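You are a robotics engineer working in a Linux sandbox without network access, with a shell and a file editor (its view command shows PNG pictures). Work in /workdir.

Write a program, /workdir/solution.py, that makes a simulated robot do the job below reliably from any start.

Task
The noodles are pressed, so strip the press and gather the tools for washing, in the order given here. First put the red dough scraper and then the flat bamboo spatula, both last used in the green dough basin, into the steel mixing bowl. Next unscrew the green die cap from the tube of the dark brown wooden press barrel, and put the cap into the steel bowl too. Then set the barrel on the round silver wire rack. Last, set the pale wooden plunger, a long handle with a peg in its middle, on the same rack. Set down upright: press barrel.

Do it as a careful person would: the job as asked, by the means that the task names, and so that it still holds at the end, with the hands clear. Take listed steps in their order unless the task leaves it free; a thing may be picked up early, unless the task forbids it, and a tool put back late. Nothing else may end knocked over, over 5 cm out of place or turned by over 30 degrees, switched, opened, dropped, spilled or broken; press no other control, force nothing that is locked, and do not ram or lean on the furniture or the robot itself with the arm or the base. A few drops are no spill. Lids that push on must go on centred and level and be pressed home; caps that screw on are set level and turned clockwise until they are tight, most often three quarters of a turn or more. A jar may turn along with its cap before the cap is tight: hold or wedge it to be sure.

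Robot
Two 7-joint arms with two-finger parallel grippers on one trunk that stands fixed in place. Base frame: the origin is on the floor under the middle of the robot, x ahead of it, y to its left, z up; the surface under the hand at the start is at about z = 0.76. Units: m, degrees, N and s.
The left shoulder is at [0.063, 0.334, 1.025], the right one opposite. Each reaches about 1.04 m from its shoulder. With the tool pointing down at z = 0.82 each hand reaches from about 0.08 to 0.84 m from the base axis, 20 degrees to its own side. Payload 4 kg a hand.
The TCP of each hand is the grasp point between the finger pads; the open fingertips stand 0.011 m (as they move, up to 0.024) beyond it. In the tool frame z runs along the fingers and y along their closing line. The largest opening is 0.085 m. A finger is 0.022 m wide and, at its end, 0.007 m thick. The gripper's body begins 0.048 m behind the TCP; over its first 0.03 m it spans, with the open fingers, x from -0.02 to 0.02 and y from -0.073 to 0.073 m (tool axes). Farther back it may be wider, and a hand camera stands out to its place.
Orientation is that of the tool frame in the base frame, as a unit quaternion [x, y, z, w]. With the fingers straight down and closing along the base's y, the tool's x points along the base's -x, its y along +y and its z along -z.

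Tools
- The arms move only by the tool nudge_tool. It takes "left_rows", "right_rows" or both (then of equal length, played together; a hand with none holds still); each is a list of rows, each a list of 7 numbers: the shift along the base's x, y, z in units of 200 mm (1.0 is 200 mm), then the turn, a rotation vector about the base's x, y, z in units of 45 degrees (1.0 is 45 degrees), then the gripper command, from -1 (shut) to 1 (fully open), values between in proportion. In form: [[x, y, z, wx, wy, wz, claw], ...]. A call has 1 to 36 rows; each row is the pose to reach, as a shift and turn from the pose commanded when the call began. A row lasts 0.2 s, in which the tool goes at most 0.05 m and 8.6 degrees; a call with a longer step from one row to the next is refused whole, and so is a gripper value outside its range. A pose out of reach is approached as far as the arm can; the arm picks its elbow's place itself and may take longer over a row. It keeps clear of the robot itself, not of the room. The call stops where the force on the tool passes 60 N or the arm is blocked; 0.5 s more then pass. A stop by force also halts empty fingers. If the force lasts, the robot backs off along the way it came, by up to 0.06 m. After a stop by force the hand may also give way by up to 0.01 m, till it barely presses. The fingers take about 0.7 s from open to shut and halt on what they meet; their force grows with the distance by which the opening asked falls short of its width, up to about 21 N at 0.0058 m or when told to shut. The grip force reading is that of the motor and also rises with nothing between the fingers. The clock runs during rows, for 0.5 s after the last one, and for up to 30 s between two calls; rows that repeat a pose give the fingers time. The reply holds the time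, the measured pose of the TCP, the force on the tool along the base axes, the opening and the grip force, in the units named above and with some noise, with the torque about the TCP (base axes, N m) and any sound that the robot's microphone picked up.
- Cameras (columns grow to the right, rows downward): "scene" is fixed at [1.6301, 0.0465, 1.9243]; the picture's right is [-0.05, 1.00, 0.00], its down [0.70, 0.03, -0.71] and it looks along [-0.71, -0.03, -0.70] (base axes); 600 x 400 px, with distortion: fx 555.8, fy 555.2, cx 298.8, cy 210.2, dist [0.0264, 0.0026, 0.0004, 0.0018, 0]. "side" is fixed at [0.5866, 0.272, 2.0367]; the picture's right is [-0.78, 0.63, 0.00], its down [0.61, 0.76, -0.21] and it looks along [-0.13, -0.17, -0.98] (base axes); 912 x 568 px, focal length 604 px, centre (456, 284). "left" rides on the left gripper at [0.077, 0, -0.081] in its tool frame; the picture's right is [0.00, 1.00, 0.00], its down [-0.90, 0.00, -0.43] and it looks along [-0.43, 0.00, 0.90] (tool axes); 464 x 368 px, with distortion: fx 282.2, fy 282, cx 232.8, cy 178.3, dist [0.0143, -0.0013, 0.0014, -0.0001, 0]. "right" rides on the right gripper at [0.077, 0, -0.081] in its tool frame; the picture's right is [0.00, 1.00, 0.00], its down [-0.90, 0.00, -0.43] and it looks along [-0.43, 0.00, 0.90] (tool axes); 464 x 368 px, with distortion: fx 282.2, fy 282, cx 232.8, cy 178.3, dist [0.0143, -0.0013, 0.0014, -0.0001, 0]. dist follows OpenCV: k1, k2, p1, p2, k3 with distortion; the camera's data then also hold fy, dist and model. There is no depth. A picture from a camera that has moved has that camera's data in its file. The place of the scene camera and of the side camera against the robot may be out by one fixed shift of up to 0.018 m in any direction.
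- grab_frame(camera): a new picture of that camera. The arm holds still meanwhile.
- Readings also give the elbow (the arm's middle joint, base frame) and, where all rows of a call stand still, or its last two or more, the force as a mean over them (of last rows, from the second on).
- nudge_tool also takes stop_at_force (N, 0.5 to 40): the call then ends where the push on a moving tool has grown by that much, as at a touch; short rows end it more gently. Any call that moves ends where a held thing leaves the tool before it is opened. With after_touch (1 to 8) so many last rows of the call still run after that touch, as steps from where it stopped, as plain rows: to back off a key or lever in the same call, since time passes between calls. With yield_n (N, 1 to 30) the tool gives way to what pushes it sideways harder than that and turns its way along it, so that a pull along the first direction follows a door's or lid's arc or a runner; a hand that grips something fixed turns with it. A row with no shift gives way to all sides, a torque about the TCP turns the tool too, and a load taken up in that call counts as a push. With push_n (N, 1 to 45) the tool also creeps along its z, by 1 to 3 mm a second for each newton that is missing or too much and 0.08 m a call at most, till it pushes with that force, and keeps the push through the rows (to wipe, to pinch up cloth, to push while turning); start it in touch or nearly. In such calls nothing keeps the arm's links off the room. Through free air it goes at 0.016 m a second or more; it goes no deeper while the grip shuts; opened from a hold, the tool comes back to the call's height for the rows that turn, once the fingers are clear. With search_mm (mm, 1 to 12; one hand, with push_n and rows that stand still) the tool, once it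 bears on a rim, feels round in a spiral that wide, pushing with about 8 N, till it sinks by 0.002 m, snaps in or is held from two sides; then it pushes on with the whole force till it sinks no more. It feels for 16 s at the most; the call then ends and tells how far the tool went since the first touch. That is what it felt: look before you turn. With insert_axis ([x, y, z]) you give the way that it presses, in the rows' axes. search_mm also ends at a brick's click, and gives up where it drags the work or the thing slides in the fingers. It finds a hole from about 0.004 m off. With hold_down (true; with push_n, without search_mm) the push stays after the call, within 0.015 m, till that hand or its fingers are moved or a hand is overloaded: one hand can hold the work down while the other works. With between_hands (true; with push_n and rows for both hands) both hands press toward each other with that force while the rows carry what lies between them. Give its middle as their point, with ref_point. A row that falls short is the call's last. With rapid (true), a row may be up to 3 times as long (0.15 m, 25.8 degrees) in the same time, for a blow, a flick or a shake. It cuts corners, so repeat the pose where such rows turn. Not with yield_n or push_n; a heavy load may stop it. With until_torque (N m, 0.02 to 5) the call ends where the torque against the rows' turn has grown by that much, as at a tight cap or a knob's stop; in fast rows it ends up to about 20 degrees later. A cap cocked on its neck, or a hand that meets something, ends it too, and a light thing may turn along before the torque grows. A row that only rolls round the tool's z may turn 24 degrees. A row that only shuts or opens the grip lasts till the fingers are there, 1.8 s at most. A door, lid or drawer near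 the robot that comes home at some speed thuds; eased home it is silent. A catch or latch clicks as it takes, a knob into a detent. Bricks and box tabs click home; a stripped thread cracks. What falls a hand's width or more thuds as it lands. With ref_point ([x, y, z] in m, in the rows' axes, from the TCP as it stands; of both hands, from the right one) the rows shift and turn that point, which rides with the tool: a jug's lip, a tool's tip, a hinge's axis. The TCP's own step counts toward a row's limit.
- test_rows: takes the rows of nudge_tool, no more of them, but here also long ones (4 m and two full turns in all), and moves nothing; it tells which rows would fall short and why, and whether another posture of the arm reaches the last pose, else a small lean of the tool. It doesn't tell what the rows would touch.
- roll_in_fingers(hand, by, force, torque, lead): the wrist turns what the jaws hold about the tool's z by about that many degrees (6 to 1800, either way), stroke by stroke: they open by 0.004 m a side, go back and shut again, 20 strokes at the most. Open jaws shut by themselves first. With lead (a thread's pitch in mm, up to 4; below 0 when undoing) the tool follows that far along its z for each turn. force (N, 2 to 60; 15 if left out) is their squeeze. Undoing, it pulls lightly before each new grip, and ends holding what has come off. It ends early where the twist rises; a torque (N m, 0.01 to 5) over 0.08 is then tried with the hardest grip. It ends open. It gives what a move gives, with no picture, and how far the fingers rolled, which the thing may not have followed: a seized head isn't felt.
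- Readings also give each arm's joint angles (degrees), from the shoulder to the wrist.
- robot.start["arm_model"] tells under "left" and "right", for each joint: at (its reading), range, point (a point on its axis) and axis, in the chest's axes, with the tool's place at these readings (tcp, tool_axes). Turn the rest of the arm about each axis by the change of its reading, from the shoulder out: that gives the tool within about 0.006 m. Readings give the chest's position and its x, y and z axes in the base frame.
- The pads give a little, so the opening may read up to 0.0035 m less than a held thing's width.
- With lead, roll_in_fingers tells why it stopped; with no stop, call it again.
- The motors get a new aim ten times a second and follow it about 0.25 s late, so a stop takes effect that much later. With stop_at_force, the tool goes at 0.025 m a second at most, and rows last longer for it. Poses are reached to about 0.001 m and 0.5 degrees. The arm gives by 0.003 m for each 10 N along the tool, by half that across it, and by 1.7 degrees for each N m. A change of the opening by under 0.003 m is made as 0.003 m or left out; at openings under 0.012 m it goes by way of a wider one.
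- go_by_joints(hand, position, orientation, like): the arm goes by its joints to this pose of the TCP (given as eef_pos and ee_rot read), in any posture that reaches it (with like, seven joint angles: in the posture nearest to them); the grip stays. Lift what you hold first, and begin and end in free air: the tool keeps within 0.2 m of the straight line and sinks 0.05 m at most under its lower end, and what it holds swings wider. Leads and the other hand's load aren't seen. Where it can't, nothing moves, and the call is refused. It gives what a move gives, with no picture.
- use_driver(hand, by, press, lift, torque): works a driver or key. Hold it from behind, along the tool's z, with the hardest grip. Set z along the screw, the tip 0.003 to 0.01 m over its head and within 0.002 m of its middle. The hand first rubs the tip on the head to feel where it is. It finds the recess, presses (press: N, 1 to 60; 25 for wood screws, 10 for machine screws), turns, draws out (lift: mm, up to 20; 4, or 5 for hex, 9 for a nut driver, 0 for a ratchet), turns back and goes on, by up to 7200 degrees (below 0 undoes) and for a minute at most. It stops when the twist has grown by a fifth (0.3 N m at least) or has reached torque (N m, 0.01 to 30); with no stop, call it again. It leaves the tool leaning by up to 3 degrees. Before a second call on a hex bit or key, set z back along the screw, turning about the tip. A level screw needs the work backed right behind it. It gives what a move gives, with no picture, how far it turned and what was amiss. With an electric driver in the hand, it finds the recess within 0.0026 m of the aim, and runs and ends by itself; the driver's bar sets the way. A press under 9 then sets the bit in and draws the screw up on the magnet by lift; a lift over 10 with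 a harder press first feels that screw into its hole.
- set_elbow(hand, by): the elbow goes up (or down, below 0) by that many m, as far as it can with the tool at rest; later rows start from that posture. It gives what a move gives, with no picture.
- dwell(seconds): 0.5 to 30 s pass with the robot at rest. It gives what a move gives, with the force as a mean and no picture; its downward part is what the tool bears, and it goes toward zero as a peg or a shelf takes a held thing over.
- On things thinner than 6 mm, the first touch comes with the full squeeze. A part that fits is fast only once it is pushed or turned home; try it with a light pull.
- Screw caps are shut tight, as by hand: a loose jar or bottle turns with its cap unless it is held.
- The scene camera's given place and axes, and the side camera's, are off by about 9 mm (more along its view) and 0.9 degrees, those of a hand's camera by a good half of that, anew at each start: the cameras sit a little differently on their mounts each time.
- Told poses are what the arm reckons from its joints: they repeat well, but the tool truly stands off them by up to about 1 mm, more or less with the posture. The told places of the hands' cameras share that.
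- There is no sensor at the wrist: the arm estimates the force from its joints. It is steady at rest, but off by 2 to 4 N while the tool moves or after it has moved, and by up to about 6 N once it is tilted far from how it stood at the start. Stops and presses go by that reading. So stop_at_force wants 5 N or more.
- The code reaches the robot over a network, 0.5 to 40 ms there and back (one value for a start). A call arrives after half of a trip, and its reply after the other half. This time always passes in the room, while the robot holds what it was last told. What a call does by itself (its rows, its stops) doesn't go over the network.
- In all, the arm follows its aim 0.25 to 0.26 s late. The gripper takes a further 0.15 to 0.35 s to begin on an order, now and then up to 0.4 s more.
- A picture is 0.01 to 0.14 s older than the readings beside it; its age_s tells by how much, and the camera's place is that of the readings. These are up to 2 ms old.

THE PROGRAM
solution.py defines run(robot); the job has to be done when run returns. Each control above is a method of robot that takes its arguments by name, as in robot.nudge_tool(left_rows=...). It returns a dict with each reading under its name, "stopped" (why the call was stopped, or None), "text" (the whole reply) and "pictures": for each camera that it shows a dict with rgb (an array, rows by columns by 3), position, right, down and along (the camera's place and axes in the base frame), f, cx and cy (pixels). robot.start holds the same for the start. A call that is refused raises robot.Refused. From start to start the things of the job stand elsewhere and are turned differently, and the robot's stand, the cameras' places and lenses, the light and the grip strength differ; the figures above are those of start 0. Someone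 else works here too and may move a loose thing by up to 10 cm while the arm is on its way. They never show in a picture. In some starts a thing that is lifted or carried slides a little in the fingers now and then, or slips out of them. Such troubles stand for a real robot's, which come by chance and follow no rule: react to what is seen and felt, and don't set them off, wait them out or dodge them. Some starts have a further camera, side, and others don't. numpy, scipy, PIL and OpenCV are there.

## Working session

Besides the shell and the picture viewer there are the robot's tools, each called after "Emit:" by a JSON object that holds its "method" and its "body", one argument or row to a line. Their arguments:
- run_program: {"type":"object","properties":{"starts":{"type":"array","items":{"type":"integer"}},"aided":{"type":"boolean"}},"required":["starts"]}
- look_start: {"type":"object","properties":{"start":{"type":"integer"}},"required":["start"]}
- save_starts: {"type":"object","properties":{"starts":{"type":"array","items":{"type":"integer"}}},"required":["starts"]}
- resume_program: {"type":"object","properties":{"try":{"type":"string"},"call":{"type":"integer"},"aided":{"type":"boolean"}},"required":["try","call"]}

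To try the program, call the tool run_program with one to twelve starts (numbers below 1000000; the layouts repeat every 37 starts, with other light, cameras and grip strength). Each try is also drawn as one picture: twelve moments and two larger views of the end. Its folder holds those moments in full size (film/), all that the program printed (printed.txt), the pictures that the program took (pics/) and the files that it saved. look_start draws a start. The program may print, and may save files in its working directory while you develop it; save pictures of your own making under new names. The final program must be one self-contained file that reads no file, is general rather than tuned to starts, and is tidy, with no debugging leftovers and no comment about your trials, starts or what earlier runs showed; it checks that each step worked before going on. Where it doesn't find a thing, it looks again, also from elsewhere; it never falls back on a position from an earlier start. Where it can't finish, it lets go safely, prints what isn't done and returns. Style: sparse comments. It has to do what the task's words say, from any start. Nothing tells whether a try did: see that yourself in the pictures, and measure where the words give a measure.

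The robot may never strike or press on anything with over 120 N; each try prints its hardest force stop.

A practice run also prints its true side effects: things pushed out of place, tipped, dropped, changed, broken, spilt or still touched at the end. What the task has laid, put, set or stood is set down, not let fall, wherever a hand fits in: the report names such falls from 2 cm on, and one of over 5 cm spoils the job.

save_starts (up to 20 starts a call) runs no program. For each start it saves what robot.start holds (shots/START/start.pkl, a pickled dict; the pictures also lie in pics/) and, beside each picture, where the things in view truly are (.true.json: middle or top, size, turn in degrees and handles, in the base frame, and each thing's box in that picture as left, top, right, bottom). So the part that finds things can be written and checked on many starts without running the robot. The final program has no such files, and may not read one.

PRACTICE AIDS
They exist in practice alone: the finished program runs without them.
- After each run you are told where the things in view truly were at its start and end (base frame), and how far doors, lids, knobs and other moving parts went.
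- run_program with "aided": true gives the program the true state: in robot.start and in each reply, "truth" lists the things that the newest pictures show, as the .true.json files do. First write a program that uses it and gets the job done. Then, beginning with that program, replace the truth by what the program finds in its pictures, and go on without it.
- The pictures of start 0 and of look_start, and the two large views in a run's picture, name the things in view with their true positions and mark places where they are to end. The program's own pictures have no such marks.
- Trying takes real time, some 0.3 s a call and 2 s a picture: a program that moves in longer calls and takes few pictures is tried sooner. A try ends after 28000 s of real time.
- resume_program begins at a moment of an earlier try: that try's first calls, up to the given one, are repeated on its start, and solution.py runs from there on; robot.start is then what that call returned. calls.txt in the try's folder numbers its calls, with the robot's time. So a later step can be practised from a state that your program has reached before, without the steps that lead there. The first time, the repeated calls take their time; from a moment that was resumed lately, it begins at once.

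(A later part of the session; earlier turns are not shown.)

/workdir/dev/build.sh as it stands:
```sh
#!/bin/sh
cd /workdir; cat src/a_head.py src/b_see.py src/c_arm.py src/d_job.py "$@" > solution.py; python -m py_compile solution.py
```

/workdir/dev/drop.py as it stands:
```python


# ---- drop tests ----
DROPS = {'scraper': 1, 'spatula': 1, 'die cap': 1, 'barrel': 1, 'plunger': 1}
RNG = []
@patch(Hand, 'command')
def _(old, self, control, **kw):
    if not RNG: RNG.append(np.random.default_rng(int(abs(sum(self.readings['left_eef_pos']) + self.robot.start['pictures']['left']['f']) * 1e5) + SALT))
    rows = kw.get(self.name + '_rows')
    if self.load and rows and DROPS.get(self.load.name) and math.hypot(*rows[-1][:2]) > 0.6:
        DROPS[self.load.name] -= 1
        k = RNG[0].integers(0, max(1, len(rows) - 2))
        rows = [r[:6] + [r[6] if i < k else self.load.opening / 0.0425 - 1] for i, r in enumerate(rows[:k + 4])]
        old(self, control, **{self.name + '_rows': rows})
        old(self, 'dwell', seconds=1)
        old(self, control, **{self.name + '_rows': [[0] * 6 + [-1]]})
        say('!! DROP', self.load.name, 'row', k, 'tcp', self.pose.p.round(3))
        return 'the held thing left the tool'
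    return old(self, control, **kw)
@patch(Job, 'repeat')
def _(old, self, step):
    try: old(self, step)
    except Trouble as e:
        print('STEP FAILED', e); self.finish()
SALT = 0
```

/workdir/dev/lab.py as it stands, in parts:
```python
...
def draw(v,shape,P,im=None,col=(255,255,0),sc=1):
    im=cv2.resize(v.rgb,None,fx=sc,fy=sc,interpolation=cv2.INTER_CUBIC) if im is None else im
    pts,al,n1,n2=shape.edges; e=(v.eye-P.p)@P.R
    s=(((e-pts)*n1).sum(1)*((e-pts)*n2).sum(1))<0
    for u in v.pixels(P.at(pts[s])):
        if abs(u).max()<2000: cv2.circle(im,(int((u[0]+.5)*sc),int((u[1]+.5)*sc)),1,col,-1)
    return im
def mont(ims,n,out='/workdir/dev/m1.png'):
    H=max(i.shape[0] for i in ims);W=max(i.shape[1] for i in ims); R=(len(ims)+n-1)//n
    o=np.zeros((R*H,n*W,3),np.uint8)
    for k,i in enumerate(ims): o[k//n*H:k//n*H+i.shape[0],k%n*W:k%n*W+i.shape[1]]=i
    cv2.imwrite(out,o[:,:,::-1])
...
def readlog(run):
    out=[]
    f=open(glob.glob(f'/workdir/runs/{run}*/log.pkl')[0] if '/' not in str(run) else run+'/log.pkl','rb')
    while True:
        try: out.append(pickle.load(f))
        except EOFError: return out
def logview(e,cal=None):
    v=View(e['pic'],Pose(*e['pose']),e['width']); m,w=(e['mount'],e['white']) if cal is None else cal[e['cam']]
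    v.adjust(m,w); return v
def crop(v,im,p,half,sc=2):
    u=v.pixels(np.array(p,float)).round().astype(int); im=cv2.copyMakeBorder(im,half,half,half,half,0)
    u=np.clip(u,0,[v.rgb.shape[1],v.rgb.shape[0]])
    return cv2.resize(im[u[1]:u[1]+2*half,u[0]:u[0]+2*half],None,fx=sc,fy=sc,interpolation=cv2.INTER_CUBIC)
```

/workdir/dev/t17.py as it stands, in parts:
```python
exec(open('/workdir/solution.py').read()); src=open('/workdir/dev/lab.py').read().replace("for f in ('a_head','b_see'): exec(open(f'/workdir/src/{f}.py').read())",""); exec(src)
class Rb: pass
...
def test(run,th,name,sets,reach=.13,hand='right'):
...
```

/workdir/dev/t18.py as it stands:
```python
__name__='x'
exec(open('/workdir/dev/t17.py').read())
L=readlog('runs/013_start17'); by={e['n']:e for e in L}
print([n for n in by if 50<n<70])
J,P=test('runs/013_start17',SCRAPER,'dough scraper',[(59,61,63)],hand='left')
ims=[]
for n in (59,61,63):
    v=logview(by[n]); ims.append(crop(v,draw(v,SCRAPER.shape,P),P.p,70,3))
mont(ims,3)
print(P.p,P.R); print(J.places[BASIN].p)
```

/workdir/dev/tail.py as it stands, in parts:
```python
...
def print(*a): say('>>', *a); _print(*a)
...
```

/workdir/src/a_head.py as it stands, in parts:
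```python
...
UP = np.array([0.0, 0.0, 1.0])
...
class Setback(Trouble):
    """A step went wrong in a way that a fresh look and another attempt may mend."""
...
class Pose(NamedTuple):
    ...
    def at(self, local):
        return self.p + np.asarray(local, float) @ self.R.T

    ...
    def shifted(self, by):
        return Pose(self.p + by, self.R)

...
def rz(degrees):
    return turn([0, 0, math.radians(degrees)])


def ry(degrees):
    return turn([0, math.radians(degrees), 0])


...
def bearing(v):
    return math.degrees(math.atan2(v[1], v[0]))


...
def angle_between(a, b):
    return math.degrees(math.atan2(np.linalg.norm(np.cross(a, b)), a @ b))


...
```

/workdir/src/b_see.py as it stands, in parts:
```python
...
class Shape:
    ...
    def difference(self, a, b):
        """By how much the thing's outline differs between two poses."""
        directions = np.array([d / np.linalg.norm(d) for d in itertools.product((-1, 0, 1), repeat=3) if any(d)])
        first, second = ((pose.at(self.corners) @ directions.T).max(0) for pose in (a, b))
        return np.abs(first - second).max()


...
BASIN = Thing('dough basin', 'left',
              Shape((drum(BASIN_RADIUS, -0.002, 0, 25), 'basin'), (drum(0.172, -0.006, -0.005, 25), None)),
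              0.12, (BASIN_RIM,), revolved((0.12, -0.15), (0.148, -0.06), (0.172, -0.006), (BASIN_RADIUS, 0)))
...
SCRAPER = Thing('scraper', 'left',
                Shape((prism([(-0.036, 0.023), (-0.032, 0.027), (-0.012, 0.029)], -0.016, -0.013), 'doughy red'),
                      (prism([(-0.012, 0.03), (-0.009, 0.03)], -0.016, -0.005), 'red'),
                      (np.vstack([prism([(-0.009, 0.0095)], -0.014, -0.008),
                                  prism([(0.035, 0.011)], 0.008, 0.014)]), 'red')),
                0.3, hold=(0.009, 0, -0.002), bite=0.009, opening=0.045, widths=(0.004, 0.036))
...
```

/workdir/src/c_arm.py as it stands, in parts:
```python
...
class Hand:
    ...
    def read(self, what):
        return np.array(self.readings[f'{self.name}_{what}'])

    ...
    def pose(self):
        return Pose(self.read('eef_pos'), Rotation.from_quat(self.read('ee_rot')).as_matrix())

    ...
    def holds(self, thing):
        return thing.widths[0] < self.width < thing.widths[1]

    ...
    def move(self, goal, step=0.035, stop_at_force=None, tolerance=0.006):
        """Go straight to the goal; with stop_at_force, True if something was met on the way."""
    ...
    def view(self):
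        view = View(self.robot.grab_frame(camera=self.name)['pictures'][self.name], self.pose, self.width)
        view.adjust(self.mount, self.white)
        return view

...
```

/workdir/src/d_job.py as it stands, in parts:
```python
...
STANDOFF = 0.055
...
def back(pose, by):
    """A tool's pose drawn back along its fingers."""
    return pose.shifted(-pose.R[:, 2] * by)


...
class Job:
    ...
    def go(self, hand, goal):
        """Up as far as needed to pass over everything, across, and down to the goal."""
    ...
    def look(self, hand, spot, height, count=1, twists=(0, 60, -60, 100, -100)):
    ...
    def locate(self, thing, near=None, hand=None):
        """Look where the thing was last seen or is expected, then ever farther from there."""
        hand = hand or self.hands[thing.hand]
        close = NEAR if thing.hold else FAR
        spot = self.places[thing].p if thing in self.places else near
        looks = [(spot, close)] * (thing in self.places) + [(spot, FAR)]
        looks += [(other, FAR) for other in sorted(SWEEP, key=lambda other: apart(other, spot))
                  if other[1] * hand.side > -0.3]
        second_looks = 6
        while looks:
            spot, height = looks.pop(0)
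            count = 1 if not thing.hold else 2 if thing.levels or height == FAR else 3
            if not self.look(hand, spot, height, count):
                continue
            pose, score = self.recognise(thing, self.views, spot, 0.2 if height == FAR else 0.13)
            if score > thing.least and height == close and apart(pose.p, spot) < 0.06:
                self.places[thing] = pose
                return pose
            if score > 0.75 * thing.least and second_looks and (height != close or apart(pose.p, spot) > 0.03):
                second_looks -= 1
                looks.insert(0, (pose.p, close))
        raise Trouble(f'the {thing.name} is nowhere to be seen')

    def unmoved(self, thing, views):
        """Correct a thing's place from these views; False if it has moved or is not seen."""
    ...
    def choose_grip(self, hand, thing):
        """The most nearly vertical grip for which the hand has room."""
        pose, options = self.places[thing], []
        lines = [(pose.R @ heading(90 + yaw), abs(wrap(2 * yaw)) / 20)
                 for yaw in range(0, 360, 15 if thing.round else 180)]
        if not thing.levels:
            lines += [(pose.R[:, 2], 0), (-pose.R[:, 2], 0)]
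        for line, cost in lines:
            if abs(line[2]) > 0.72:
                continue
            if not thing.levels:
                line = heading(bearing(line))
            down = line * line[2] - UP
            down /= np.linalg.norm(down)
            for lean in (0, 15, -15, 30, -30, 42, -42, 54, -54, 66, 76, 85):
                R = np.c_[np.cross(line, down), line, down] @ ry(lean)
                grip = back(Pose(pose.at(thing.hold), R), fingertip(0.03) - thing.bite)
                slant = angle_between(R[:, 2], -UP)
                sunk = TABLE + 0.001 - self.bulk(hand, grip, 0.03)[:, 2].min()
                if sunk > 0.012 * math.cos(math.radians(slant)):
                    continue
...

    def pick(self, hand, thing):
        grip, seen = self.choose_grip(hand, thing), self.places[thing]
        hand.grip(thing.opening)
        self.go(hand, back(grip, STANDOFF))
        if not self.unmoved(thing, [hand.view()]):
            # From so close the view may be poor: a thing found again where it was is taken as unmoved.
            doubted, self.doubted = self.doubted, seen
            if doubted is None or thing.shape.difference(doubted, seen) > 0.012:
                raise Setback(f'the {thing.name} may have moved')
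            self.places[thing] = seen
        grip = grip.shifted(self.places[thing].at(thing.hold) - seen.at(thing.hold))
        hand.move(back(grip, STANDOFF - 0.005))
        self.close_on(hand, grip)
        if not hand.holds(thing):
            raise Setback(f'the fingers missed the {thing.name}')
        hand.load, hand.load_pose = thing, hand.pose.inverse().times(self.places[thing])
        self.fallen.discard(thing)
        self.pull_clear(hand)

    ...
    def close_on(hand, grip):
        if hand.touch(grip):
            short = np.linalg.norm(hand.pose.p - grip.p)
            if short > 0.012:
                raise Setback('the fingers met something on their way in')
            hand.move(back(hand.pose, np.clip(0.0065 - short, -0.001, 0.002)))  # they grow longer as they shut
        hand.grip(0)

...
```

View /workdir/dev/m1.png

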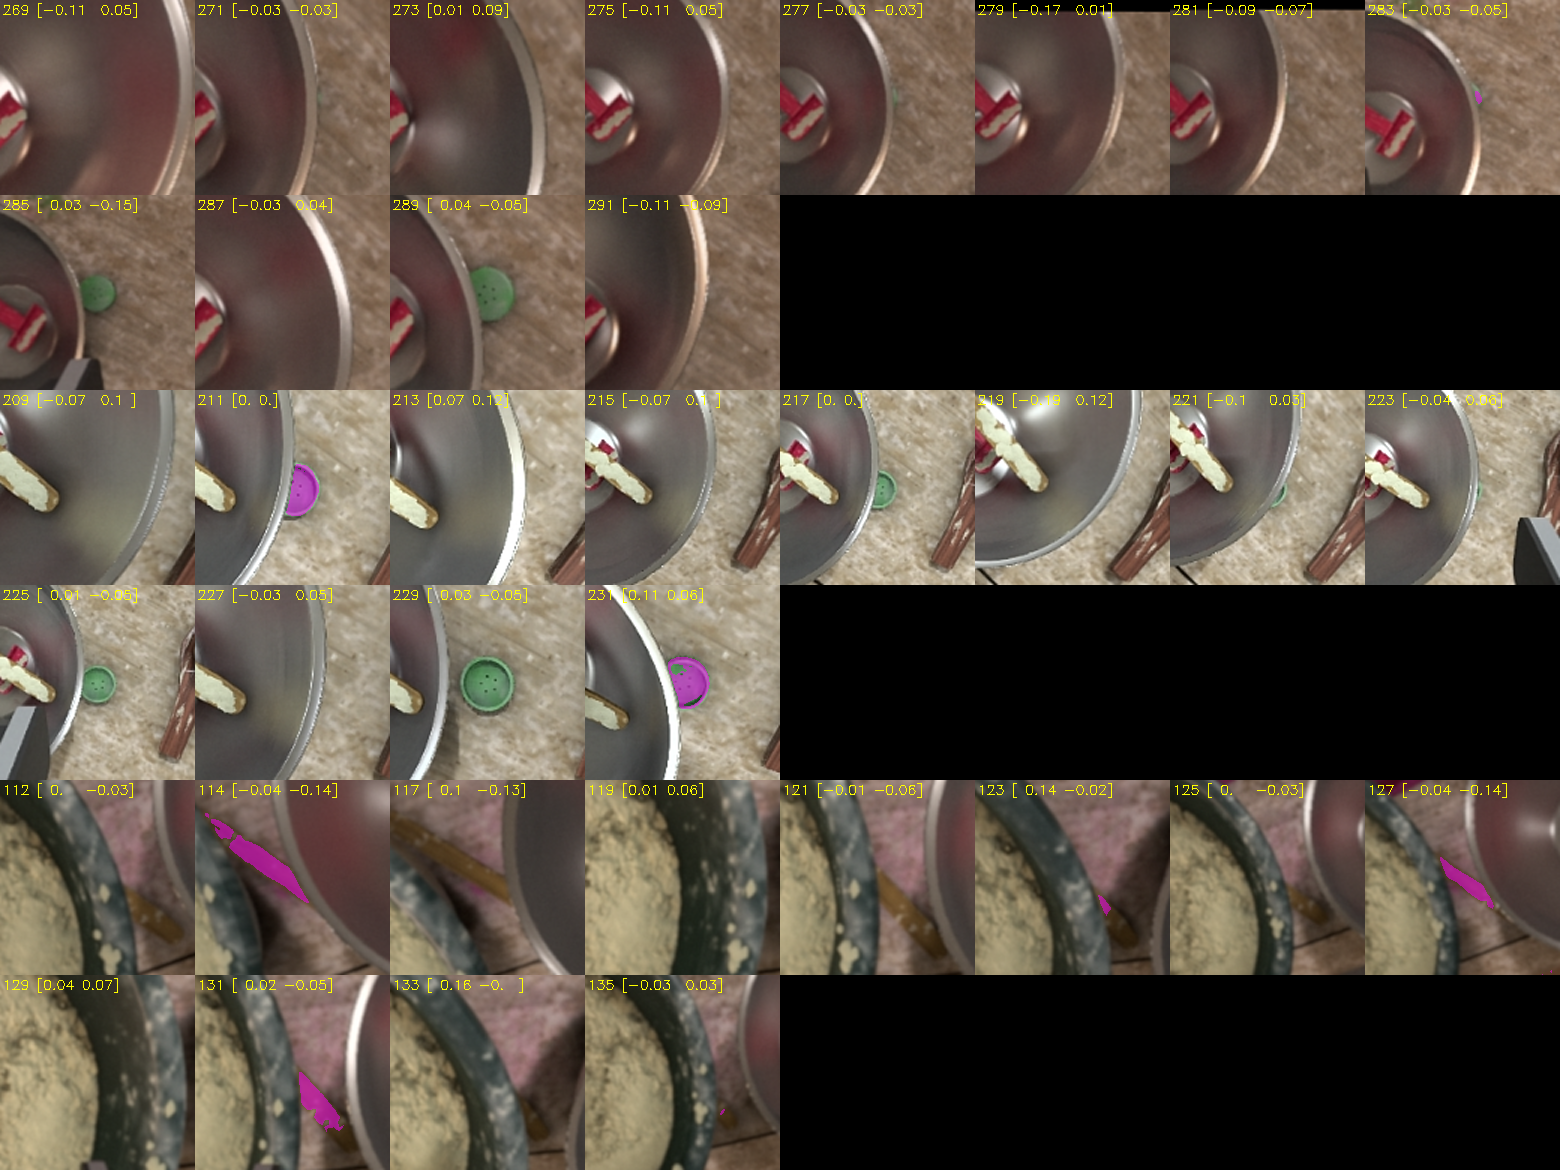

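```bash
cd /workdir; sed -i "s#exec(open('/workdir/solution.py').read());#exec(''.join(open(f'/workdir/src/{f}.py').read() for f in ('a_head','b_see','c_arm','d_job')));#" dev/t17.py; python dev/t18.py
```

```text
[53, 55, 57, 59, 61, 63, 65, 67, 69]
start17 scraper (59, 61, 63) q 0.58 [ 1. -1. -0.] tilt 57 58 no grip 0.6s 0.0s
[0.434 0.367 0.866] [[-0.84  -0.471 -0.269]
 [ 0.087 -0.606  0.791]
 [-0.536  0.641  0.55 ]]
[0.4   0.493 0.911]
```

View /workdir/dev/m1.png

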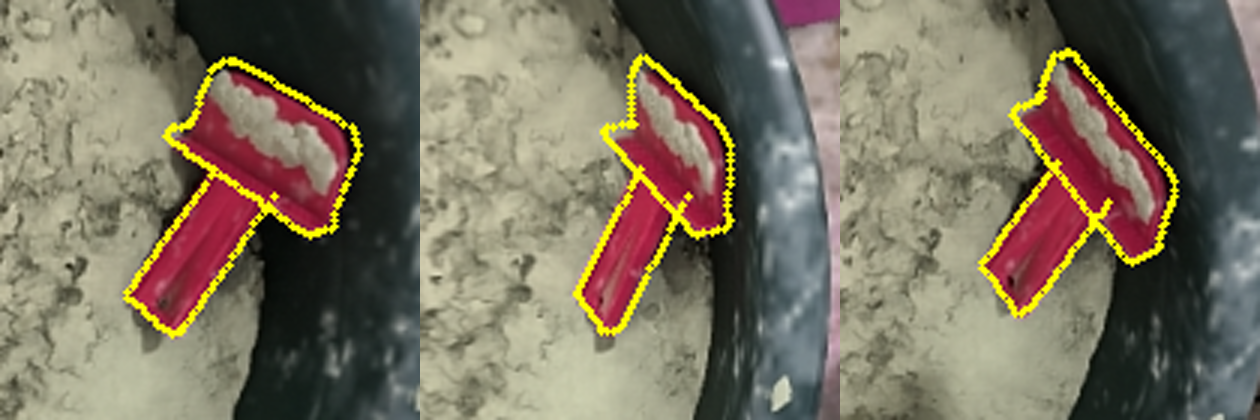

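```bash
cd /workdir; cat runs/01[0-3]_*/debug.txt | grep -i "check" | awk '{ for(i=1;i<=NF;i++) if($i=="diff") print $(i-3), $(i+1) }' | sort -k1,1 -k2,2n | uniq -c | awk '{a[$2]=a[$2]" "$3"x"$1} END{for(k in a) print k, a[k]}'; grep -h "CHECK FAILED" runs/01[0-3]_*/debug.txt | cut -c1-120
```

```text
scraper  0x14 1x23
barrel  0x4 1x31 2x29 3x16 4x7 5x1 6x1 8x4 9x1 10x2 15x1 22x1 48x1 160x1 161x1
cap  2x2 3x2 4x3 5x2 6x1 8x2
spatula  0x4 1x18 2x10 3x4 4x2 5x1 6x1 7x1 8x1 9x1 10x1 11x1 12x2 17x1 28x1 52x1 68x1
plunger  0x9 1x38 2x12 3x3 4x1 7x1 16x1 64x1 83x1 88x1 121x1 134x1
rack  1x1
[75 116s]   CHECK FAILED spatula q 0.42 diff 12  err [  2 -13   3] yaw -0 tilt 7
[75 123s]   CHECK FAILED spatula q 0.42 diff 17  err [  1 -10  -2] yaw -0 tilt 7
[121 174s]   CHECK FAILED spatula q 0.25 diff 52  err [ 17 -47   4] yaw -0 tilt 33
[131 183s]   CHECK FAILED spatula q 0.25 diff 68  err [ 3 -9  2] yaw 16 tilt 33
[142 194s]   CHECK FAILED spatula q 0.19 diff 28  err [ 26 -82  29] yaw -1 tilt 33
[329 499s]   CHECK FAILED barrel q 0.46 diff 48  err [-5 -3  0] yaw 0
[266 431s]   CHECK FAILED plunger q 0.21 diff 121  err [ -8 -95  -3] yaw 74 tilt 102
[278 446s]   CHECK FAILED plunger q 0.22 diff 88  err [-83 -59  15] yaw 11 tilt 102
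[298 471s]   CHECK FAILED plunger q 0.25 diff 134  err [-74 -27 -10] yaw -82 tilt 102
[314 493s]   CHECK FAILED plunger q 0.15 diff 83  err [-45 -19   9] yaw 25 tilt 102
[245 388s]   CHECK FAILED barrel q 0.21 diff 22  err [-46 -23  19] yaw 7 tilt 102
[322 491s]   CHECK FAILED plunger q 0.15 diff 64  err [-27  -9  -1] yaw -9 tilt 102
[199 327s]   CHECK FAILED barrel q 0.12 diff 8  err [1 8 1] yaw -0 tilt 102
[212 346s]   CHECK FAILED barrel q 0.13 diff 160  err [   7 -196    3] yaw -4 tilt 102
[225 365s]   CHECK FAILED barrel q 0.12 diff 8  err [ 2  0 -2] yaw 5 tilt 102
[239 386s]   CHECK FAILED barrel q 0.12 diff 9  err [4 7 3] yaw -0 tilt 102
[251 405s]   CHECK FAILED barrel q 0.12 diff 8  err [ 3  0 -1] yaw 4 tilt 102
[265 427s]   CHECK FAILED barrel q 0.13 diff 8  err [-2 -3 -1] yaw 3 tilt 102
[279 445s]   CHECK FAILED barrel q 0.11 diff 6  err [3 4 4] yaw -0 tilt 102
[292 465s]   CHECK FAILED barrel q 0.12 diff 10  err [-2 -6 -2] yaw 2 tilt 102
[306 484s]   CHECK FAILED barrel q 0.13 diff 4  err [2 1 4] yaw 1 tilt 102
[318 502s]   CHECK FAILED barrel q 0.12 diff 10  err [2 2 1] yaw 4 tilt 102
[332 522s]   CHECK FAILED barrel q 0.12 diff 161  err [  -1 -197    8] yaw -15 tilt 102
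[279 475s]   CHECK FAILED plunger q 0.11 diff 7  err [3 6 0] yaw 1 tilt 102
[291 492s]   CHECK FAILED plunger q 0.13 diff 16  err [ 7 11  0] yaw 2 tilt 102
[195 343s]   CHECK FAILED rack q 0.14 diff 1  err [2 1 0]
```

```bash
cd /workdir; python - <<'E'
s=open('src/d_job.py').read()
old=s[s.index("        if not thing.levels:\n            lines += [(pose.R[:, 2], 0)"):s.index("            down = line * line[2] - UP")]
new='''        if not thing.levels:  # small things turn in the fingers, so the closing line may be off
            lines += [(pose.R[:, 2], 0), (-pose.R[:, 2], 0)]
            rolled = [(line, (rz(bearing(line)) @ ry(roll))[:, 0], cost + abs(roll) / 2)
                      for line, cost in lines for roll in (0, 20, -20, 40, -40)]
            lines = [(line, cost) for ideal, line, cost in rolled if angle_between(ideal, line) < 46]
        for line, cost in lines:
            if abs(line[2]) > 0.72:
                continue
'''
s=s.replace(old,new)
old=s[s.index("    def pick(self, hand, thing):"):s.index("        self.close_on(hand, grip)\n        if not hand.holds(thing):")]
new='''    def line_up(self, hand, thing, grip):
        """Correct a grip by a look from just before it; a larger correction is checked by one more look."""
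        for _ in range(3):
            seen = self.places[thing]
            if not self.unmoved(thing, [hand.view()]):
                # From so close the view may be poor: a thing found again where it was is taken as unmoved.
                doubted, self.doubted = self.doubted, seen
                if doubted is None or thing.shape.difference(doubted, seen) > 0.012:
                    raise Setback(f'the {thing.name} may have moved')
                self.places[thing] = seen
            shift = self.places[thing].at(thing.hold) - seen.at(thing.hold)
            grip = grip.shifted(shift)
            hand.move(back(grip, STANDOFF - 0.005))
            if np.linalg.norm(shift) < 0.005:
                break
        return grip

    def pick(self, hand, thing):
        grip = self.choose_grip(hand, thing)
        hand.grip(thing.opening)
        self.go(hand, back(grip, STANDOFF))
'''
s=s.replace(old,new).replace("        self.close_on(hand, grip)\n        if not hand.holds(thing):","        self.close_on(hand, self.line_up(hand, thing, grip))\n        if not hand.holds(thing):")
s=s.replace("score > 0.75 * thing.least and second_looks","score > 0.65 * thing.least and second_looks")
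open('src/d_job.py','w').write(s)
E
python dev/t18.py; python dev/t17.py
```

```text
[53, 55, 57, 59, 61, 63, 65, 67, 69]
start17 scraper (59, 61, 63) q 0.58 [ 1. -1. -0.] tilt 57 58 slant 48 askew 14 cam 0.38 0.6s 0.1s
[0.434 0.367 0.866] [[-0.84  -0.471 -0.269]
 [ 0.087 -0.606  0.791]
 [-0.536  0.641  0.55 ]]
[0.4   0.493 0.911]
_start7 barrel (185, 187) q 0.45 [ 1.  1. -2.] tilt 100 102 slant 31 askew 70 cam 0.50 3.3s 0.1s
_start7 barrel (193, 195) q 0.57 [ 1.  1. -2.] tilt 100 102 slant 31 askew 71 cam 0.50 3.1s 0.1s
_start3 barrel (239, 241) q 0.48 [-1.  2.  1.] tilt 100 102 slant 54 askew 47 cam 0.80 2.8s 0.0s
_start3 barrel (249, 251) q 0.53 [-1.  2.  0.] tilt 101 102 slant 54 askew 47 cam 0.80 2.6s 0.0s
_start3 barrel (253, 255) q 0.50 [-1.  2. -1.] tilt 101 102 slant 54 askew 47 cam 0.80 2.6s 0.0s
_start3 barrel (257, 259) q 0.51 [-1.  2.  0.] tilt 102 102 slant 54 askew 48 cam 0.80 2.7s 0.0s
_start3 barrel (265, 267) q 0.51 [-1.  2.  1.] tilt 101 102 slant 54 askew 47 cam 0.81 2.6s 0.0s
start12 plunger (256, 258) q 0.45 [-6. -5. 21.] tilt 34 102 slant 27 askew 41 cam 0.24 2.3s 0.5s
start12 plunger (260, 262) q 0.47 [ 0.  2. -1.] tilt 102 102 slant 38 askew 90 cam 0.21 2.1s 0.1s
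start12 plunger (272, 274) q 0.53 [ 0.  1. -3.] tilt 102 102 slant 21 askew 103 cam 0.00 2.1s 0.1s
start12 plunger (284, 286) q 0.45 [0. 2. 0.] tilt 102 102 slant 15 askew 102 cam 0.00 2.2s 0.2s
start12 plunger (288, 290) q 0.55 [ 0.  2. -1.] tilt 102 102 slant 21 askew 103 cam 0.00 2.4s 0.2s
start12 plunger (304, 306) q 0.53 [0. 2. 1.] tilt 102 102 slant 39 askew 90 cam 0.21 2.3s 0.1s
start12 plunger (320, 322) q 0.46 [-0.  2.  0.] tilt 102 102 slant 15 askew 102 cam 0.00 2.1s 0.2s
start10 die cap (209, 211, 213) q 0.12 [ 3. -8. 27.] tilt 104 180 slant 15 askew 119 cam 0.26 0.8s 0.1s
start10 die cap (215, 217) q 0.22 [ 2. -8. 19.] tilt 73 180 slant 15 askew 58 cam 0.26 0.5s 0.1s
start10 die cap (223, 225) q 0.33 [ 0. -4. 20.] tilt 127 180 slant 15 askew 142 cam 0.26 0.5s 0.2s
start10 die cap (227, 229, 231) q 0.41 [-1. -0. -4.] tilt 161 180 slant 30 askew 140 cam -0.50 0.8s 0.2s
start21 die cap (283, 285) q 0.37 [-0. -0. -1.] tilt 27 0 slant 30 askew 33 cam -0.50 0.5s 0.3s
start21 die cap (287, 289, 291) q 0.18 [ 5. -4.  3.] tilt 111 0 slant 30 askew 140 cam -0.50 0.8s 0.3s
```

```bash
cd /workdir; dev/build.sh dev/tail.py dev/drop.py
```

```text
(no output)
```

Emit:
{"method": "run_program", "body": {
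  "starts": [17,6,9,15,19,22,23,25],
  "aided": true
}}

```text
start 17: the program ran to its end; ended at 604 s after 416 calls; force stops 0; side effects: none; picture: runs/014_start17/film.png
truly, at the start (base frame, m): dough scraper middle [0.48, 0.538, 0.86], turned -142.0 degrees; steel mixing bowl middle [0.39, 0.15, 0.822], turned -90.0 degrees; bamboo spatula middle [0.307, 0.461, 0.855], turned 99.0 degrees; noodle press barrel middle [0.559, -0.112, 0.807], turned -133.0 degrees; die cap middle [0.559, -0.112, 0.851], turned -133.0 degrees; steaming rack top [0.508, -0.491, 0.81], turned -174.0 degrees; noodle press plunger middle [0.937, -0.174, 0.817], turned 18.0 degrees; dough basin middle [0.4, 0.493, 0.835], turned -90.0 degrees; cassava dough middle [0.397, 0.486, 0.809]
truly, at the end (base frame, m): dough scraper middle [0.439, 0.362, 0.864], turned -168.0 degrees; steel mixing bowl middle [0.391, 0.148, 0.822], turned -91.0 degrees; bamboo spatula middle [0.408, 0.152, 0.807], turned -92.0 degrees; noodle press barrel middle [0.469, -0.532, 0.857], turned 140.0 degrees; die cap middle [0.359, 0.139, 0.77], turned 145.0 degrees; steaming rack top [0.508, -0.491, 0.81], turned -174.0 degrees; noodle press plunger middle [0.549, -0.454, 0.867], turned -40.0 degrees; dough basin middle [0.4, 0.493, 0.835], turned -90.0 degrees; cassava dough middle [0.397, 0.486, 0.809]; steaming rack middle [0.508, -0.491, 0.786], turned -174.0 degrees
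Trying again: the scraper slipped out
Trying again: there is no way to grip the scraper
Trying again: there is no way to grip the scraper
Trying again: there is no way to grip the scraper
Trying again: there is no way to grip the scraper
Trying again: there is no way to grip the scraper
Trying again: there is no way to grip the scraper
Trying again: there is no way to grip the scraper
Trying again: there is no way to grip the scraper
Trying again: the scraper may have moved
Trying again: there is no way to grip the scraper
Trying again: the scraper may have moved
STEP FAILED it failed too often
Trying again: the spatula slipped out
Trying again: the die cap slipped out
Trying again: the barrel slipped out
Trying again: the plunger slipped out
All done.
calls 416 end; cpu 68 s

start 6: the program ran to its end; ended at 629 s after 437 calls; force stops 0; side effects: none; picture: runs/014_start6/film.png
truly, at the start (base frame, m): dough scraper middle [0.579, 0.538, 0.86], turned -142.0 degrees; steel mixing bowl middle [0.49, 0.15, 0.822], turned -90.0 degrees; bamboo spatula middle [0.407, 0.461, 0.855], turned 99.0 degrees; noodle press barrel middle [0.589, -0.144, 0.807], turned 1.0 degrees; die cap middle [0.589, -0.144, 0.851], turned 1.0 degrees; steaming rack top [0.595, -0.457, 0.81], turned 79.0 degrees; noodle press plunger middle [0.945, -0.064, 0.817], turned 28.0 degrees; steaming rack middle [0.595, -0.457, 0.786], turned 79.0 degrees
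truly, at the end (base frame, m): dough scraper middle [0.538, 0.379, 0.847], turned -141.0 degrees; steel mixing bowl middle [0.492, 0.151, 0.822], turned -88.0 degrees; bamboo spatula middle [0.499, 0.141, 0.807], turned 81.0 degrees; noodle press barrel middle [0.556, -0.496, 0.857], turned -40.0 degrees; die cap middle [0.459, 0.141, 0.77], turned -103.0 degrees; steaming rack top [0.595, -0.457, 0.81], turned 79.0 degrees; noodle press plunger middle [0.634, -0.416, 0.867], turned -40.0 degrees; dough basin middle [0.5, 0.493, 0.835], turned -90.0 degrees; cassava dough middle [0.498, 0.484, 0.809]; steaming rack middle [0.595, -0.457, 0.786], turned 79.0 degrees
Trying again: the scraper slipped out
Trying again: the fingers met something on their way in
Trying again: the fingers met something on their way in
Trying again: the fingers met something on their way in
Trying again: there is no way to grip the scraper
Trying again: the fingers met something on their way in
Trying again: the fingers met something on their way in
Trying again: the fingers met something on their way in
Trying again: the fingers met something on their way in
Trying again: there is no way to grip the scraper
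Trying again: there is no way to grip the scraper
Trying again: the fingers met something on their way in
STEP FAILED it failed too often
Trying again: the spatula slipped out
Trying again: the die cap slipped out
Trying again: the barrel slipped out
Trying again: the plunger slipped out
All done.
calls 437 end; cpu 63 s

start 9: the program ran to its end; ended at 503 s after 293 calls; force stops 0; side effects: press barrel/cap was dropped, not set down; die cap was let fall 18 cm into its place; picture: runs/014_start9/film.png
truly, at the start (base frame, m): dough scraper middle [0.48, 0.538, 0.86], turned -142.0 degrees; steel mixing bowl middle [0.39, 0.15, 0.822], turned -90.0 degrees; bamboo spatula middle [0.307, 0.461, 0.855], turned 99.0 degrees; noodle press barrel middle [0.526, -0.205, 0.807], turned -180.0 degrees; die cap middle [0.526, -0.205, 0.851], turned -180.0 degrees; steaming rack top [0.424, -0.481, 0.81], turned 171.0 degrees; noodle press plunger middle [0.967, -0.057, 0.817], turned -6.0 degrees; steaming rack middle [0.424, -0.481, 0.786], turned 171.0 degrees
truly, at the end (base frame, m): dough scraper middle [0.393, 0.151, 0.773], turned 111.0 degrees; steel mixing bowl middle [0.391, 0.148, 0.822], turned -90.0 degrees; bamboo spatula middle [0.406, 0.148, 0.806], turned -92.0 degrees; noodle press barrel middle [0.383, -0.517, 0.857], turned 140.0 degrees; die cap middle [0.356, 0.154, 0.77], turned 118.0 degrees; steaming rack top [0.424, -0.481, 0.81], turned 171.0 degrees; noodle press plunger middle [0.464, -0.44, 0.867], turned -40.0 degrees; dough basin middle [0.4, 0.493, 0.835], turned -90.0 degrees; cassava dough middle [0.396, 0.486, 0.809]; steaming rack middle [0.424, -0.481, 0.786], turned 171.0 degrees
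Trying again: the scraper slipped out
Trying again: the spatula slipped out
Trying again: the die cap slipped out
Trying again: the barrel slipped out
Trying again: the plunger slipped out
All done.
calls 293 end; cpu 51 s

start 15: the program ran to its end; ended at 675 s after 465 calls; force stops 0; side effects: press barrel/cap was dropped, not set down; die cap was let fall 21 cm into its place; picture: runs/014_start15/film.png
truly, at the start (base frame, m): dough scraper middle [0.43, 0.488, 0.86], turned -142.0 degrees; steel mixing bowl middle [0.34, 0.1, 0.822], turned -90.0 degrees; bamboo spatula middle [0.257, 0.411, 0.855], turned 99.0 degrees; noodle press barrel middle [0.462, -0.225, 0.807], turned -10.0 degrees; die cap middle [0.462, -0.225, 0.851], turned -10.0 degrees; steaming rack top [0.46, -0.538, 0.81], turned 91.0 degrees; noodle press plunger middle [0.873, -0.092, 0.817], turned 124.0 degrees; steaming rack middle [0.46, -0.538, 0.786], turned 91.0 degrees
truly, at the end (base frame, m): dough scraper middle [0.394, 0.308, 0.863], turned -140.0 degrees; steel mixing bowl middle [0.342, 0.097, 0.822], turned -91.0 degrees; bamboo spatula middle [0.354, 0.101, 0.805], turned 86.0 degrees; noodle press barrel middle [0.418, -0.577, 0.857], turned -60.0 degrees; die cap middle [0.35, 0.128, 0.77], turned -113.0 degrees; steaming rack top [0.46, -0.538, 0.81], turned 91.0 degrees; noodle press plunger middle [0.501, -0.498, 0.867], turned 120.0 degrees; dough basin middle [0.35, 0.443, 0.835], turned -90.0 degrees; steaming rack middle [0.46, -0.538, 0.786], turned 91.0 degrees; cassava dough middle [0.346, 0.436, 0.809]
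truly, parts that move: dial turns from 0 (shut) to 355 (open) degrees: 0 at the start, 0 to 0 on the way, 0 at the end
Trying again: the scraper slipped out
Trying again: the fingers missed the scraper
Trying again: there is no way to grip the scraper
Trying again: there is no way to grip the scraper
Trying again: there is no way to grip the scraper
Trying again: there is no way to grip the scraper
Trying again: there is no way to grip the scraper
Trying again: there is no way to grip the scraper
Trying again: there is no way to grip the scraper
Trying again: there is no way to grip the scraper
Trying again: there is no way to grip the scraper
Trying again: there is no way to grip the scraper
STEP FAILED it failed too often
Trying again: the spatula slipped out
Trying again: the die cap slipped out
STEP FAILED the die cap is nowhere to be seen
Trying again: the barrel slipped out
Trying again: the plunger slipped out
All done.
calls 465 end; cpu 82 s

start 19: the program ran to its end; ended at 501 s after 313 calls; force stops 0; side effects: none; picture: runs/014_start19/film.png
truly, at the start (base frame, m): dough scraper middle [0.58, 0.438, 0.86], turned -142.0 degrees; steel mixing bowl middle [0.49, 0.05, 0.822], turned -90.0 degrees; bamboo spatula middle [0.407, 0.361, 0.855], turned 99.0 degrees; noodle press barrel middle [0.5, -0.24, 0.807], turned -11.0 degrees; die cap middle [0.5, -0.24, 0.851], turned -11.0 degrees; steaming rack top [0.641, -0.576, 0.81], turned 11.0 degrees; noodle press plunger middle [0.915, -0.14, 0.817], turned 10.0 degrees; dough basin middle [0.5, 0.393, 0.835], turned -90.0 degrees; cassava dough middle [0.497, 0.386, 0.809]
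truly, at the end (base frame, m): dough scraper middle [0.513, 0.06, 0.766], turned -97.0 degrees; steel mixing bowl middle [0.49, 0.065, 0.822], turned -93.0 degrees; bamboo spatula middle [0.508, 0.062, 0.81], turned 84.0 degrees; noodle press barrel middle [0.639, -0.635, 0.857], turned 0.0 degrees; die cap middle [0.466, 0.091, 0.771], turned -107.0 degrees; steaming rack top [0.641, -0.576, 0.81], turned 11.0 degrees; noodle press plunger middle [0.64, -0.516, 0.867], turned 0.0 degrees; dough basin middle [0.5, 0.393, 0.835], turned -90.0 degrees; cassava dough middle [0.496, 0.386, 0.809]; steaming rack middle [0.641, -0.576, 0.786], turned 11.0 degrees
Trying again: the scraper slipped out
Trying again: the spatula slipped out
Trying again: the spatula may have moved
Trying again: the die cap slipped out
Trying again: the fingers missed the die cap
Trying again: the barrel slipped out
Trying again: the plunger slipped out
All done.
calls 313 end; cpu 53 s

start 22: the program ran to its end; ended at 497 s after 310 calls; force stops 0; side effects: none; picture: runs/014_start22/film.png
truly, at the start (base frame, m): dough scraper middle [0.58, 0.538, 0.86], turned -142.0 degrees; steel mixing bowl middle [0.468, 0.138, 0.822], turned -179.0 degrees; bamboo spatula middle [0.407, 0.461, 0.855], turned 99.0 degrees; noodle press barrel middle [0.581, -0.176, 0.807], turned 174.0 degrees; die cap middle [0.581, -0.176, 0.851], turned 174.0 degrees; steaming rack top [0.628, -0.499, 0.81], turned -2.0 degrees; noodle press plunger middle [0.877, -0.215, 0.817], turned -168.0 degrees
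truly, at the end (base frame, m): dough scraper middle [0.482, 0.174, 0.778], turned 94.0 degrees; steel mixing bowl middle [0.468, 0.138, 0.822], turned -179.0 degrees; bamboo spatula middle [0.485, 0.135, 0.81], turned 84.0 degrees; noodle press barrel middle [0.59, -0.539, 0.857], turned 138.0 degrees; die cap middle [0.436, 0.137, 0.77], turned -134.0 degrees; steaming rack top [0.628, -0.5, 0.81], turned -2.0 degrees; noodle press plunger middle [0.667, -0.46, 0.867], turned 140.0 degrees; dough basin middle [0.5, 0.493, 0.835], turned -90.0 degrees; cassava dough middle [0.497, 0.486, 0.809]; steaming rack middle [0.628, -0.5, 0.786], turned -2.0 degrees
Trying again: the scraper slipped out
Trying again: the spatula slipped out
Trying again: the die cap slipped out
Trying again: the fingers missed the barrel
Trying again: the barrel slipped out
Trying again: the fingers missed the barrel
Trying again: the plunger slipped out
All done.
calls 310 end; cpu 57 s

start 23: the program ran to its end; ended at 595 s after 353 calls; force stops 0; side effects: none; picture: runs/014_start23/film.png
truly, at the start (base frame, m): dough scraper middle [0.48, 0.438, 0.86], turned -142.0 degrees; steel mixing bowl middle [0.39, 0.05, 0.822], turned -90.0 degrees; bamboo spatula middle [0.307, 0.361, 0.855], turned 99.0 degrees; noodle press barrel middle [0.497, -0.249, 0.807], turned -177.0 degrees; die cap middle [0.497, -0.249, 0.851], turned -177.0 degrees; steaming rack top [0.517, -0.578, 0.81], turned 85.0 degrees; noodle press plunger middle [0.882, -0.124, 0.817], turned 95.0 degrees
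truly, at the end (base frame, m): dough scraper middle [0.378, 0.086, 0.778], turned 141.0 degrees; steel mixing bowl middle [0.39, 0.05, 0.822], turned -90.0 degrees; bamboo spatula middle [0.351, 0.294, 0.853], turned 156.0 degrees; noodle press barrel middle [0.479, -0.619, 0.857], turned 140.0 degrees; die cap middle [0.382, 0.019, 0.77], turned 49.0 degrees; steaming rack top [0.517, -0.578, 0.81], turned 85.0 degrees; noodle press plunger middle [0.555, -0.535, 0.867], turned -40.0 degrees; dough basin middle [0.4, 0.393, 0.835], turned -90.0 degrees; cassava dough middle [0.396, 0.386, 0.808]; steaming rack middle [0.517, -0.578, 0.786], turned 85.0 degrees
Trying again: the scraper slipped out
Trying again: the spatula slipped out
Trying again: the left hand fell short
Trying again: the left hand fell short
Trying again: the left hand fell short
Trying again: the left hand fell short
Trying again: the left hand fell short
Trying again: the left hand fell short
Trying again: the left hand fell short
Trying again: the left hand fell short
Trying again: the left hand fell short
Trying again: the left hand fell short
Trying again: the left hand fell short
STEP FAILED it failed too often
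Trying again: the die cap slipped out
Trying again: the barrel slipped out
Trying again: the plunger slipped out
Trying again: the plunger may have moved
Trying again: the plunger may have moved
All done.
calls 353 end; cpu 62 s

start 25: the program ran to its end; ended at 828 s after 597 calls; force stops 0; side effects: none; picture: runs/014_start25/film.png
truly, at the start (base frame, m): dough scraper middle [0.58, 0.538, 0.86], turned -142.0 degrees; steel mixing bowl middle [0.49, 0.15, 0.822], turned -90.0 degrees; bamboo spatula middle [0.407, 0.461, 0.855], turned 99.0 degrees; noodle press barrel middle [0.591, -0.144, 0.807], turned -178.0 degrees; die cap middle [0.591, -0.144, 0.851], turned -178.0 degrees; steaming rack top [0.671, -0.426, 0.81], turned -6.0 degrees; noodle press plunger middle [0.843, 0.002, 0.817], turned 91.0 degrees; dough basin middle [0.5, 0.493, 0.835], turned -90.0 degrees; cassava dough middle [0.497, 0.486, 0.809]
truly, at the end (base frame, m): dough scraper middle [0.511, 0.156, 0.779], turned 87.0 degrees; steel mixing bowl middle [0.488, 0.155, 0.822], turned -89.0 degrees; bamboo spatula middle [0.476, 0.339, 0.762], turned -11.0 degrees; noodle press barrel middle [0.672, -0.487, 0.857], turned 180.0 degrees; die cap middle [0.465, 0.131, 0.772], turned 98.0 degrees; steaming rack top [0.671, -0.426, 0.81], turned -6.0 degrees; noodle press plunger middle [0.671, -0.384, 0.867], turned 0.0 degrees; dough basin middle [0.494, 0.497, 0.835], turned -94.0 degrees; cassava dough middle [0.49, 0.49, 0.809]; steaming rack middle [0.671, -0.426, 0.786], turned -6.0 degrees
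Trying again: the scraper slipped out
Trying again: the spatula slipped out
Trying again: it found no way there; nothing moved
Trying again: it found no way there; nothing moved
Trying again: it found no way there; nothing moved
Trying again: it found no way there; nothing moved
Trying again: the left hand fell short
Trying again: it found no way there; nothing moved
Trying again: it found no way there; nothing moved
Trying again: it found no way there; nothing moved
Trying again: it found no way there; nothing moved
Trying again: it found no way there; nothing moved
Trying again: the left hand fell short
STEP FAILED it failed too often
Trying again: the die cap slipped out
Trying again: the fingers met something on their way in
Trying again: the fingers met something on their way in
Trying again: the barrel slipped out
Trying again: the plunger slipped out
All done.
calls 597 end; cpu 79 s
```

```bash
cd /workdir; grep -h "left the tool" runs/01[0-4]_*/debug.txt | head; for s in 17 6 15; do echo == $s; grep -v survey runs/014_start$s/debug.txt | sed -n 5,22p | cut -c1-170; done; cat > dev/t19.py <<'E'
__name__='x'
exec(open('/workdir/dev/t17.py').read())
ims=[]
for run,ns in (('runs/014_start17',None),('runs/014_start6',None),('runs/014_start15',None)):
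    L=[e for e in readlog(run) if e['cam']=='left' and 'locate' in e['tag'] and e['n']>95][:3]
    ns=tuple(e['n'] for e in L)
    J,P=test(run,SCRAPER,'dough scraper',[ns],hand='left')
    for e in L:
        v=logview(e); ims.append(crop(v,draw(v,SCRAPER.shape,P) if e is L[0] else v.rgb,P.p,70,2.6))
    print(P.p-J.places[BASIN].p, P.R[:,0],P.R[:,2])
mont(ims,3)
E
python dev/t19.py
```

```text
== 17
[49 82s] !! DROP scraper row 7 tcp [0.433 0.305 0.974]
[50 84s] >> Trying again: the scraper slipped out
[57 90s] see scraper q 0.31 at [0.53  0.339 0.774] yaw 131 tilt 78 | err [ 91 -23 -91] yaw -62 tilt 70
[63 95s] see scraper q 0.21 at [0.534 0.305 0.8  ] yaw -34 tilt 61 | err [ 95 -57 -65] yaw -47 tilt 70
[69 102s] see scraper q 0.22 at [0.599 0.269 0.902] yaw 68 tilt 37 | err [160 -93  37] yaw 55 tilt 70
[75 106s] see scraper q 0.24 at [0.651 0.242 0.902] yaw 99 tilt 47 | err [ 212 -120   37] yaw 86 tilt 70
[81 111s] see scraper q 0.19 at [0.651 0.261 0.904] yaw 58 tilt 58 | err [ 212 -101   39] yaw 45 tilt 70
[85 115s] see scraper q 0.41 at [0.425 0.363 0.874] yaw -121 tilt 54 | err [-14   1   9] yaw 46 tilt 70
[91 120s] see scraper q 0.31 at [0.438 0.362 0.88 ] yaw -50 tilt 63 | err [-1  0 15] yaw -63 tilt 70
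[91 120s] >> Trying again: there is no way to grip the scraper
[97 124s] see scraper q 0.44 at [0.44  0.363 0.865] yaw -170 tilt 68 | err [1 1 0] yaw -3 tilt 70
[97 124s] >> Trying again: there is no way to grip the scraper
[103 129s] see scraper q 0.44 at [0.439 0.362 0.865] yaw -170 tilt 67 | err [0 0 0] yaw -3 tilt 70
[103 129s] >> Trying again: there is no way to grip the scraper
[109 134s] see scraper q 0.44 at [0.44  0.362 0.864] yaw -170 tilt 68 | err [ 1  0 -1] yaw -3 tilt 70
[109 134s] >> Trying again: there is no way to grip the scraper
[115 139s] see scraper q 0.29 at [0.434 0.36  0.868] yaw 65 tilt 59 | err [-5 -2  3] yaw 52 tilt 70
[119 143s] see scraper q 0.46 at [0.44  0.362 0.864] yaw -171 tilt 67 | err [ 1  0 -1] yaw -4 tilt 70
== 6
[49 80s] !! DROP scraper row 8 tcp [0.532 0.298 0.975]
[50 82s] >> Trying again: the scraper slipped out
[57 88s] see scraper q 0.77 at [0.537 0.38  0.849] yaw -151 tilt 25 | err [ 1 -1  3] yaw -9 tilt 154
[63 94s] see scraper q 0.84 at [0.536 0.38  0.844] yaw -143 tilt 155 | err [ 0 -1 -2] yaw -1 tilt 154
[67 100s]   check scraper q 0.55 diff 2  err [ 1  0 -2] yaw -1 tilt 154
[71 106s]   touch z 0.8773 goal 0.8625 F [1.3 2.2 3.1] w 0.0453
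[71 106s] >> Trying again: the fingers met something on their way in
[79 115s] see scraper q 0.79 at [0.539 0.379 0.849] yaw -149 tilt 26 | err [ 0 -1  3] yaw -8 tilt 157
[83 120s]   check scraper q 0.31 diff 4  err [ 2 -2  3] yaw -11 tilt 157
[87 124s]   touch z 0.8859 goal 0.8529 F [1.4 2.5 4. ] w 0.0453
[87 124s] >> Trying again: the fingers met something on their way in
[95 131s] see scraper q 0.79 at [0.539 0.378 0.85 ] yaw -149 tilt 27 | err [ 0 -2  4] yaw -7 tilt 157
[99 136s]   check scraper q 0.31 diff 3  err [ 2 -2  4] yaw -11 tilt 157
[103 140s]   touch z 0.8866 goal 0.8540 F [3.  0.8 1. ] w 0.0453
[103 140s] >> Trying again: the fingers met something on their way in
[111 148s] see scraper q 0.82 at [0.538 0.379 0.844] yaw -142 tilt 157 | err [-1 -1 -2] yaw -1 tilt 157
[111 148s] >> Trying again: there is no way to grip the scraper
[117 152s] see scraper q 0.79 at [0.539 0.378 0.85 ] yaw -148 tilt 28 | err [ 0 -2  4] yaw -7 tilt 157
== 15
[49 82s] !! DROP scraper row 8 tcp [0.379 0.237 0.978]
[50 84s] >> Trying again: the scraper slipped out
[55 90s]   elbow left [-62. -33. -54. 119. -35.  70.  37.] [-17. -13. -38. 120.  -9.  56.   1.]
[58 92s] see scraper q 0.46 at [0.379 0.284 0.906] yaw 149 tilt 154 | err [  0   3 -11] yaw 5 tilt 39
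[62 98s]   check scraper q 0.54 diff 7  err [  5  -1 -11] yaw 4 tilt 39
[64 99s]   check scraper q 0.54 diff 0  err [  5  -1 -11] yaw 5 tilt 39
[66 103s] ~ moved scraper [0.379, 0.281, 0.917] 144.0 -> [0.38, 0.284, 0.917] 155.0 48
[67 104s] ~ moved scraper [0.38, 0.284, 0.917] 155.0 -> [0.379, 0.282, 0.917] 144.0 41
[68 105s] ~ moved scraper [0.379, 0.282, 0.917] 144.0 -> [0.38, 0.283, 0.916] 149.0 47
[68 105s]   touch z 0.9345 goal 0.9250 F [ 0.6  0.2 -0.2] w 0.0456
[70 107s] ~ moved scraper [0.38, 0.283, 0.917] 152.0 -> [0.371, 0.288, 0.905] -164.0 80
[70 107s]   shut left z 0.9346 slant 25 w 0.0000 [-69  19 -62 125 -12  41 142] off [-0.  9. 29.]
[70 107s] >> Trying again: the fingers missed the scraper
[71 110s] ~ moved scraper [0.371, 0.288, 0.905] -164.0 -> [0.379, 0.289, 0.916] 157.0 47
[72 111s] ~ moved scraper [0.379, 0.289, 0.916] 157.0 -> [0.394, 0.308, 0.863] -139.0 83
[77 123s] !! jump left [0.32 0.23 1.03] [ 26. -13.   1. 122.   5.  56. -18.]
[77 123s]   elbow left [-84. -47. -46. 121. -44.  86.  56.] [ 26. -13.   1. 122.   5.  56. -18.]
[80 124s] see scraper q 0.29 at [0.378 0.3   0.882] yaw -113 tilt 60 | err [-16  -8  19] yaw 26 tilt 83
start17 scraper (97, 99, 101) q 0.36 [-20.   4.  13.] tilt 66 70 slant 0 askew 66 cam 0.00 0.6s 0.0s
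[ 0.019 -0.127 -0.033] [-0.416 -0.35   0.839] [0.035 0.916 0.399]
_start6 scraper (107, 109, 111) q 0.82 [-1. -2. -2.] tilt 157 157 no grip 0.6s 0.2s
[ 0.038 -0.115 -0.067] [-0.741 -0.569  0.356] [-0.373 -0.092 -0.923]
start15 scraper (96, 98, 100) q 0.35 [-14.  -1.  -5.] tilt 63 83 no grip 0.6s 0.1s
[ 0.03  -0.136 -0.053] [-0.206 -0.578  0.789] [-0.445  0.774  0.451]
```

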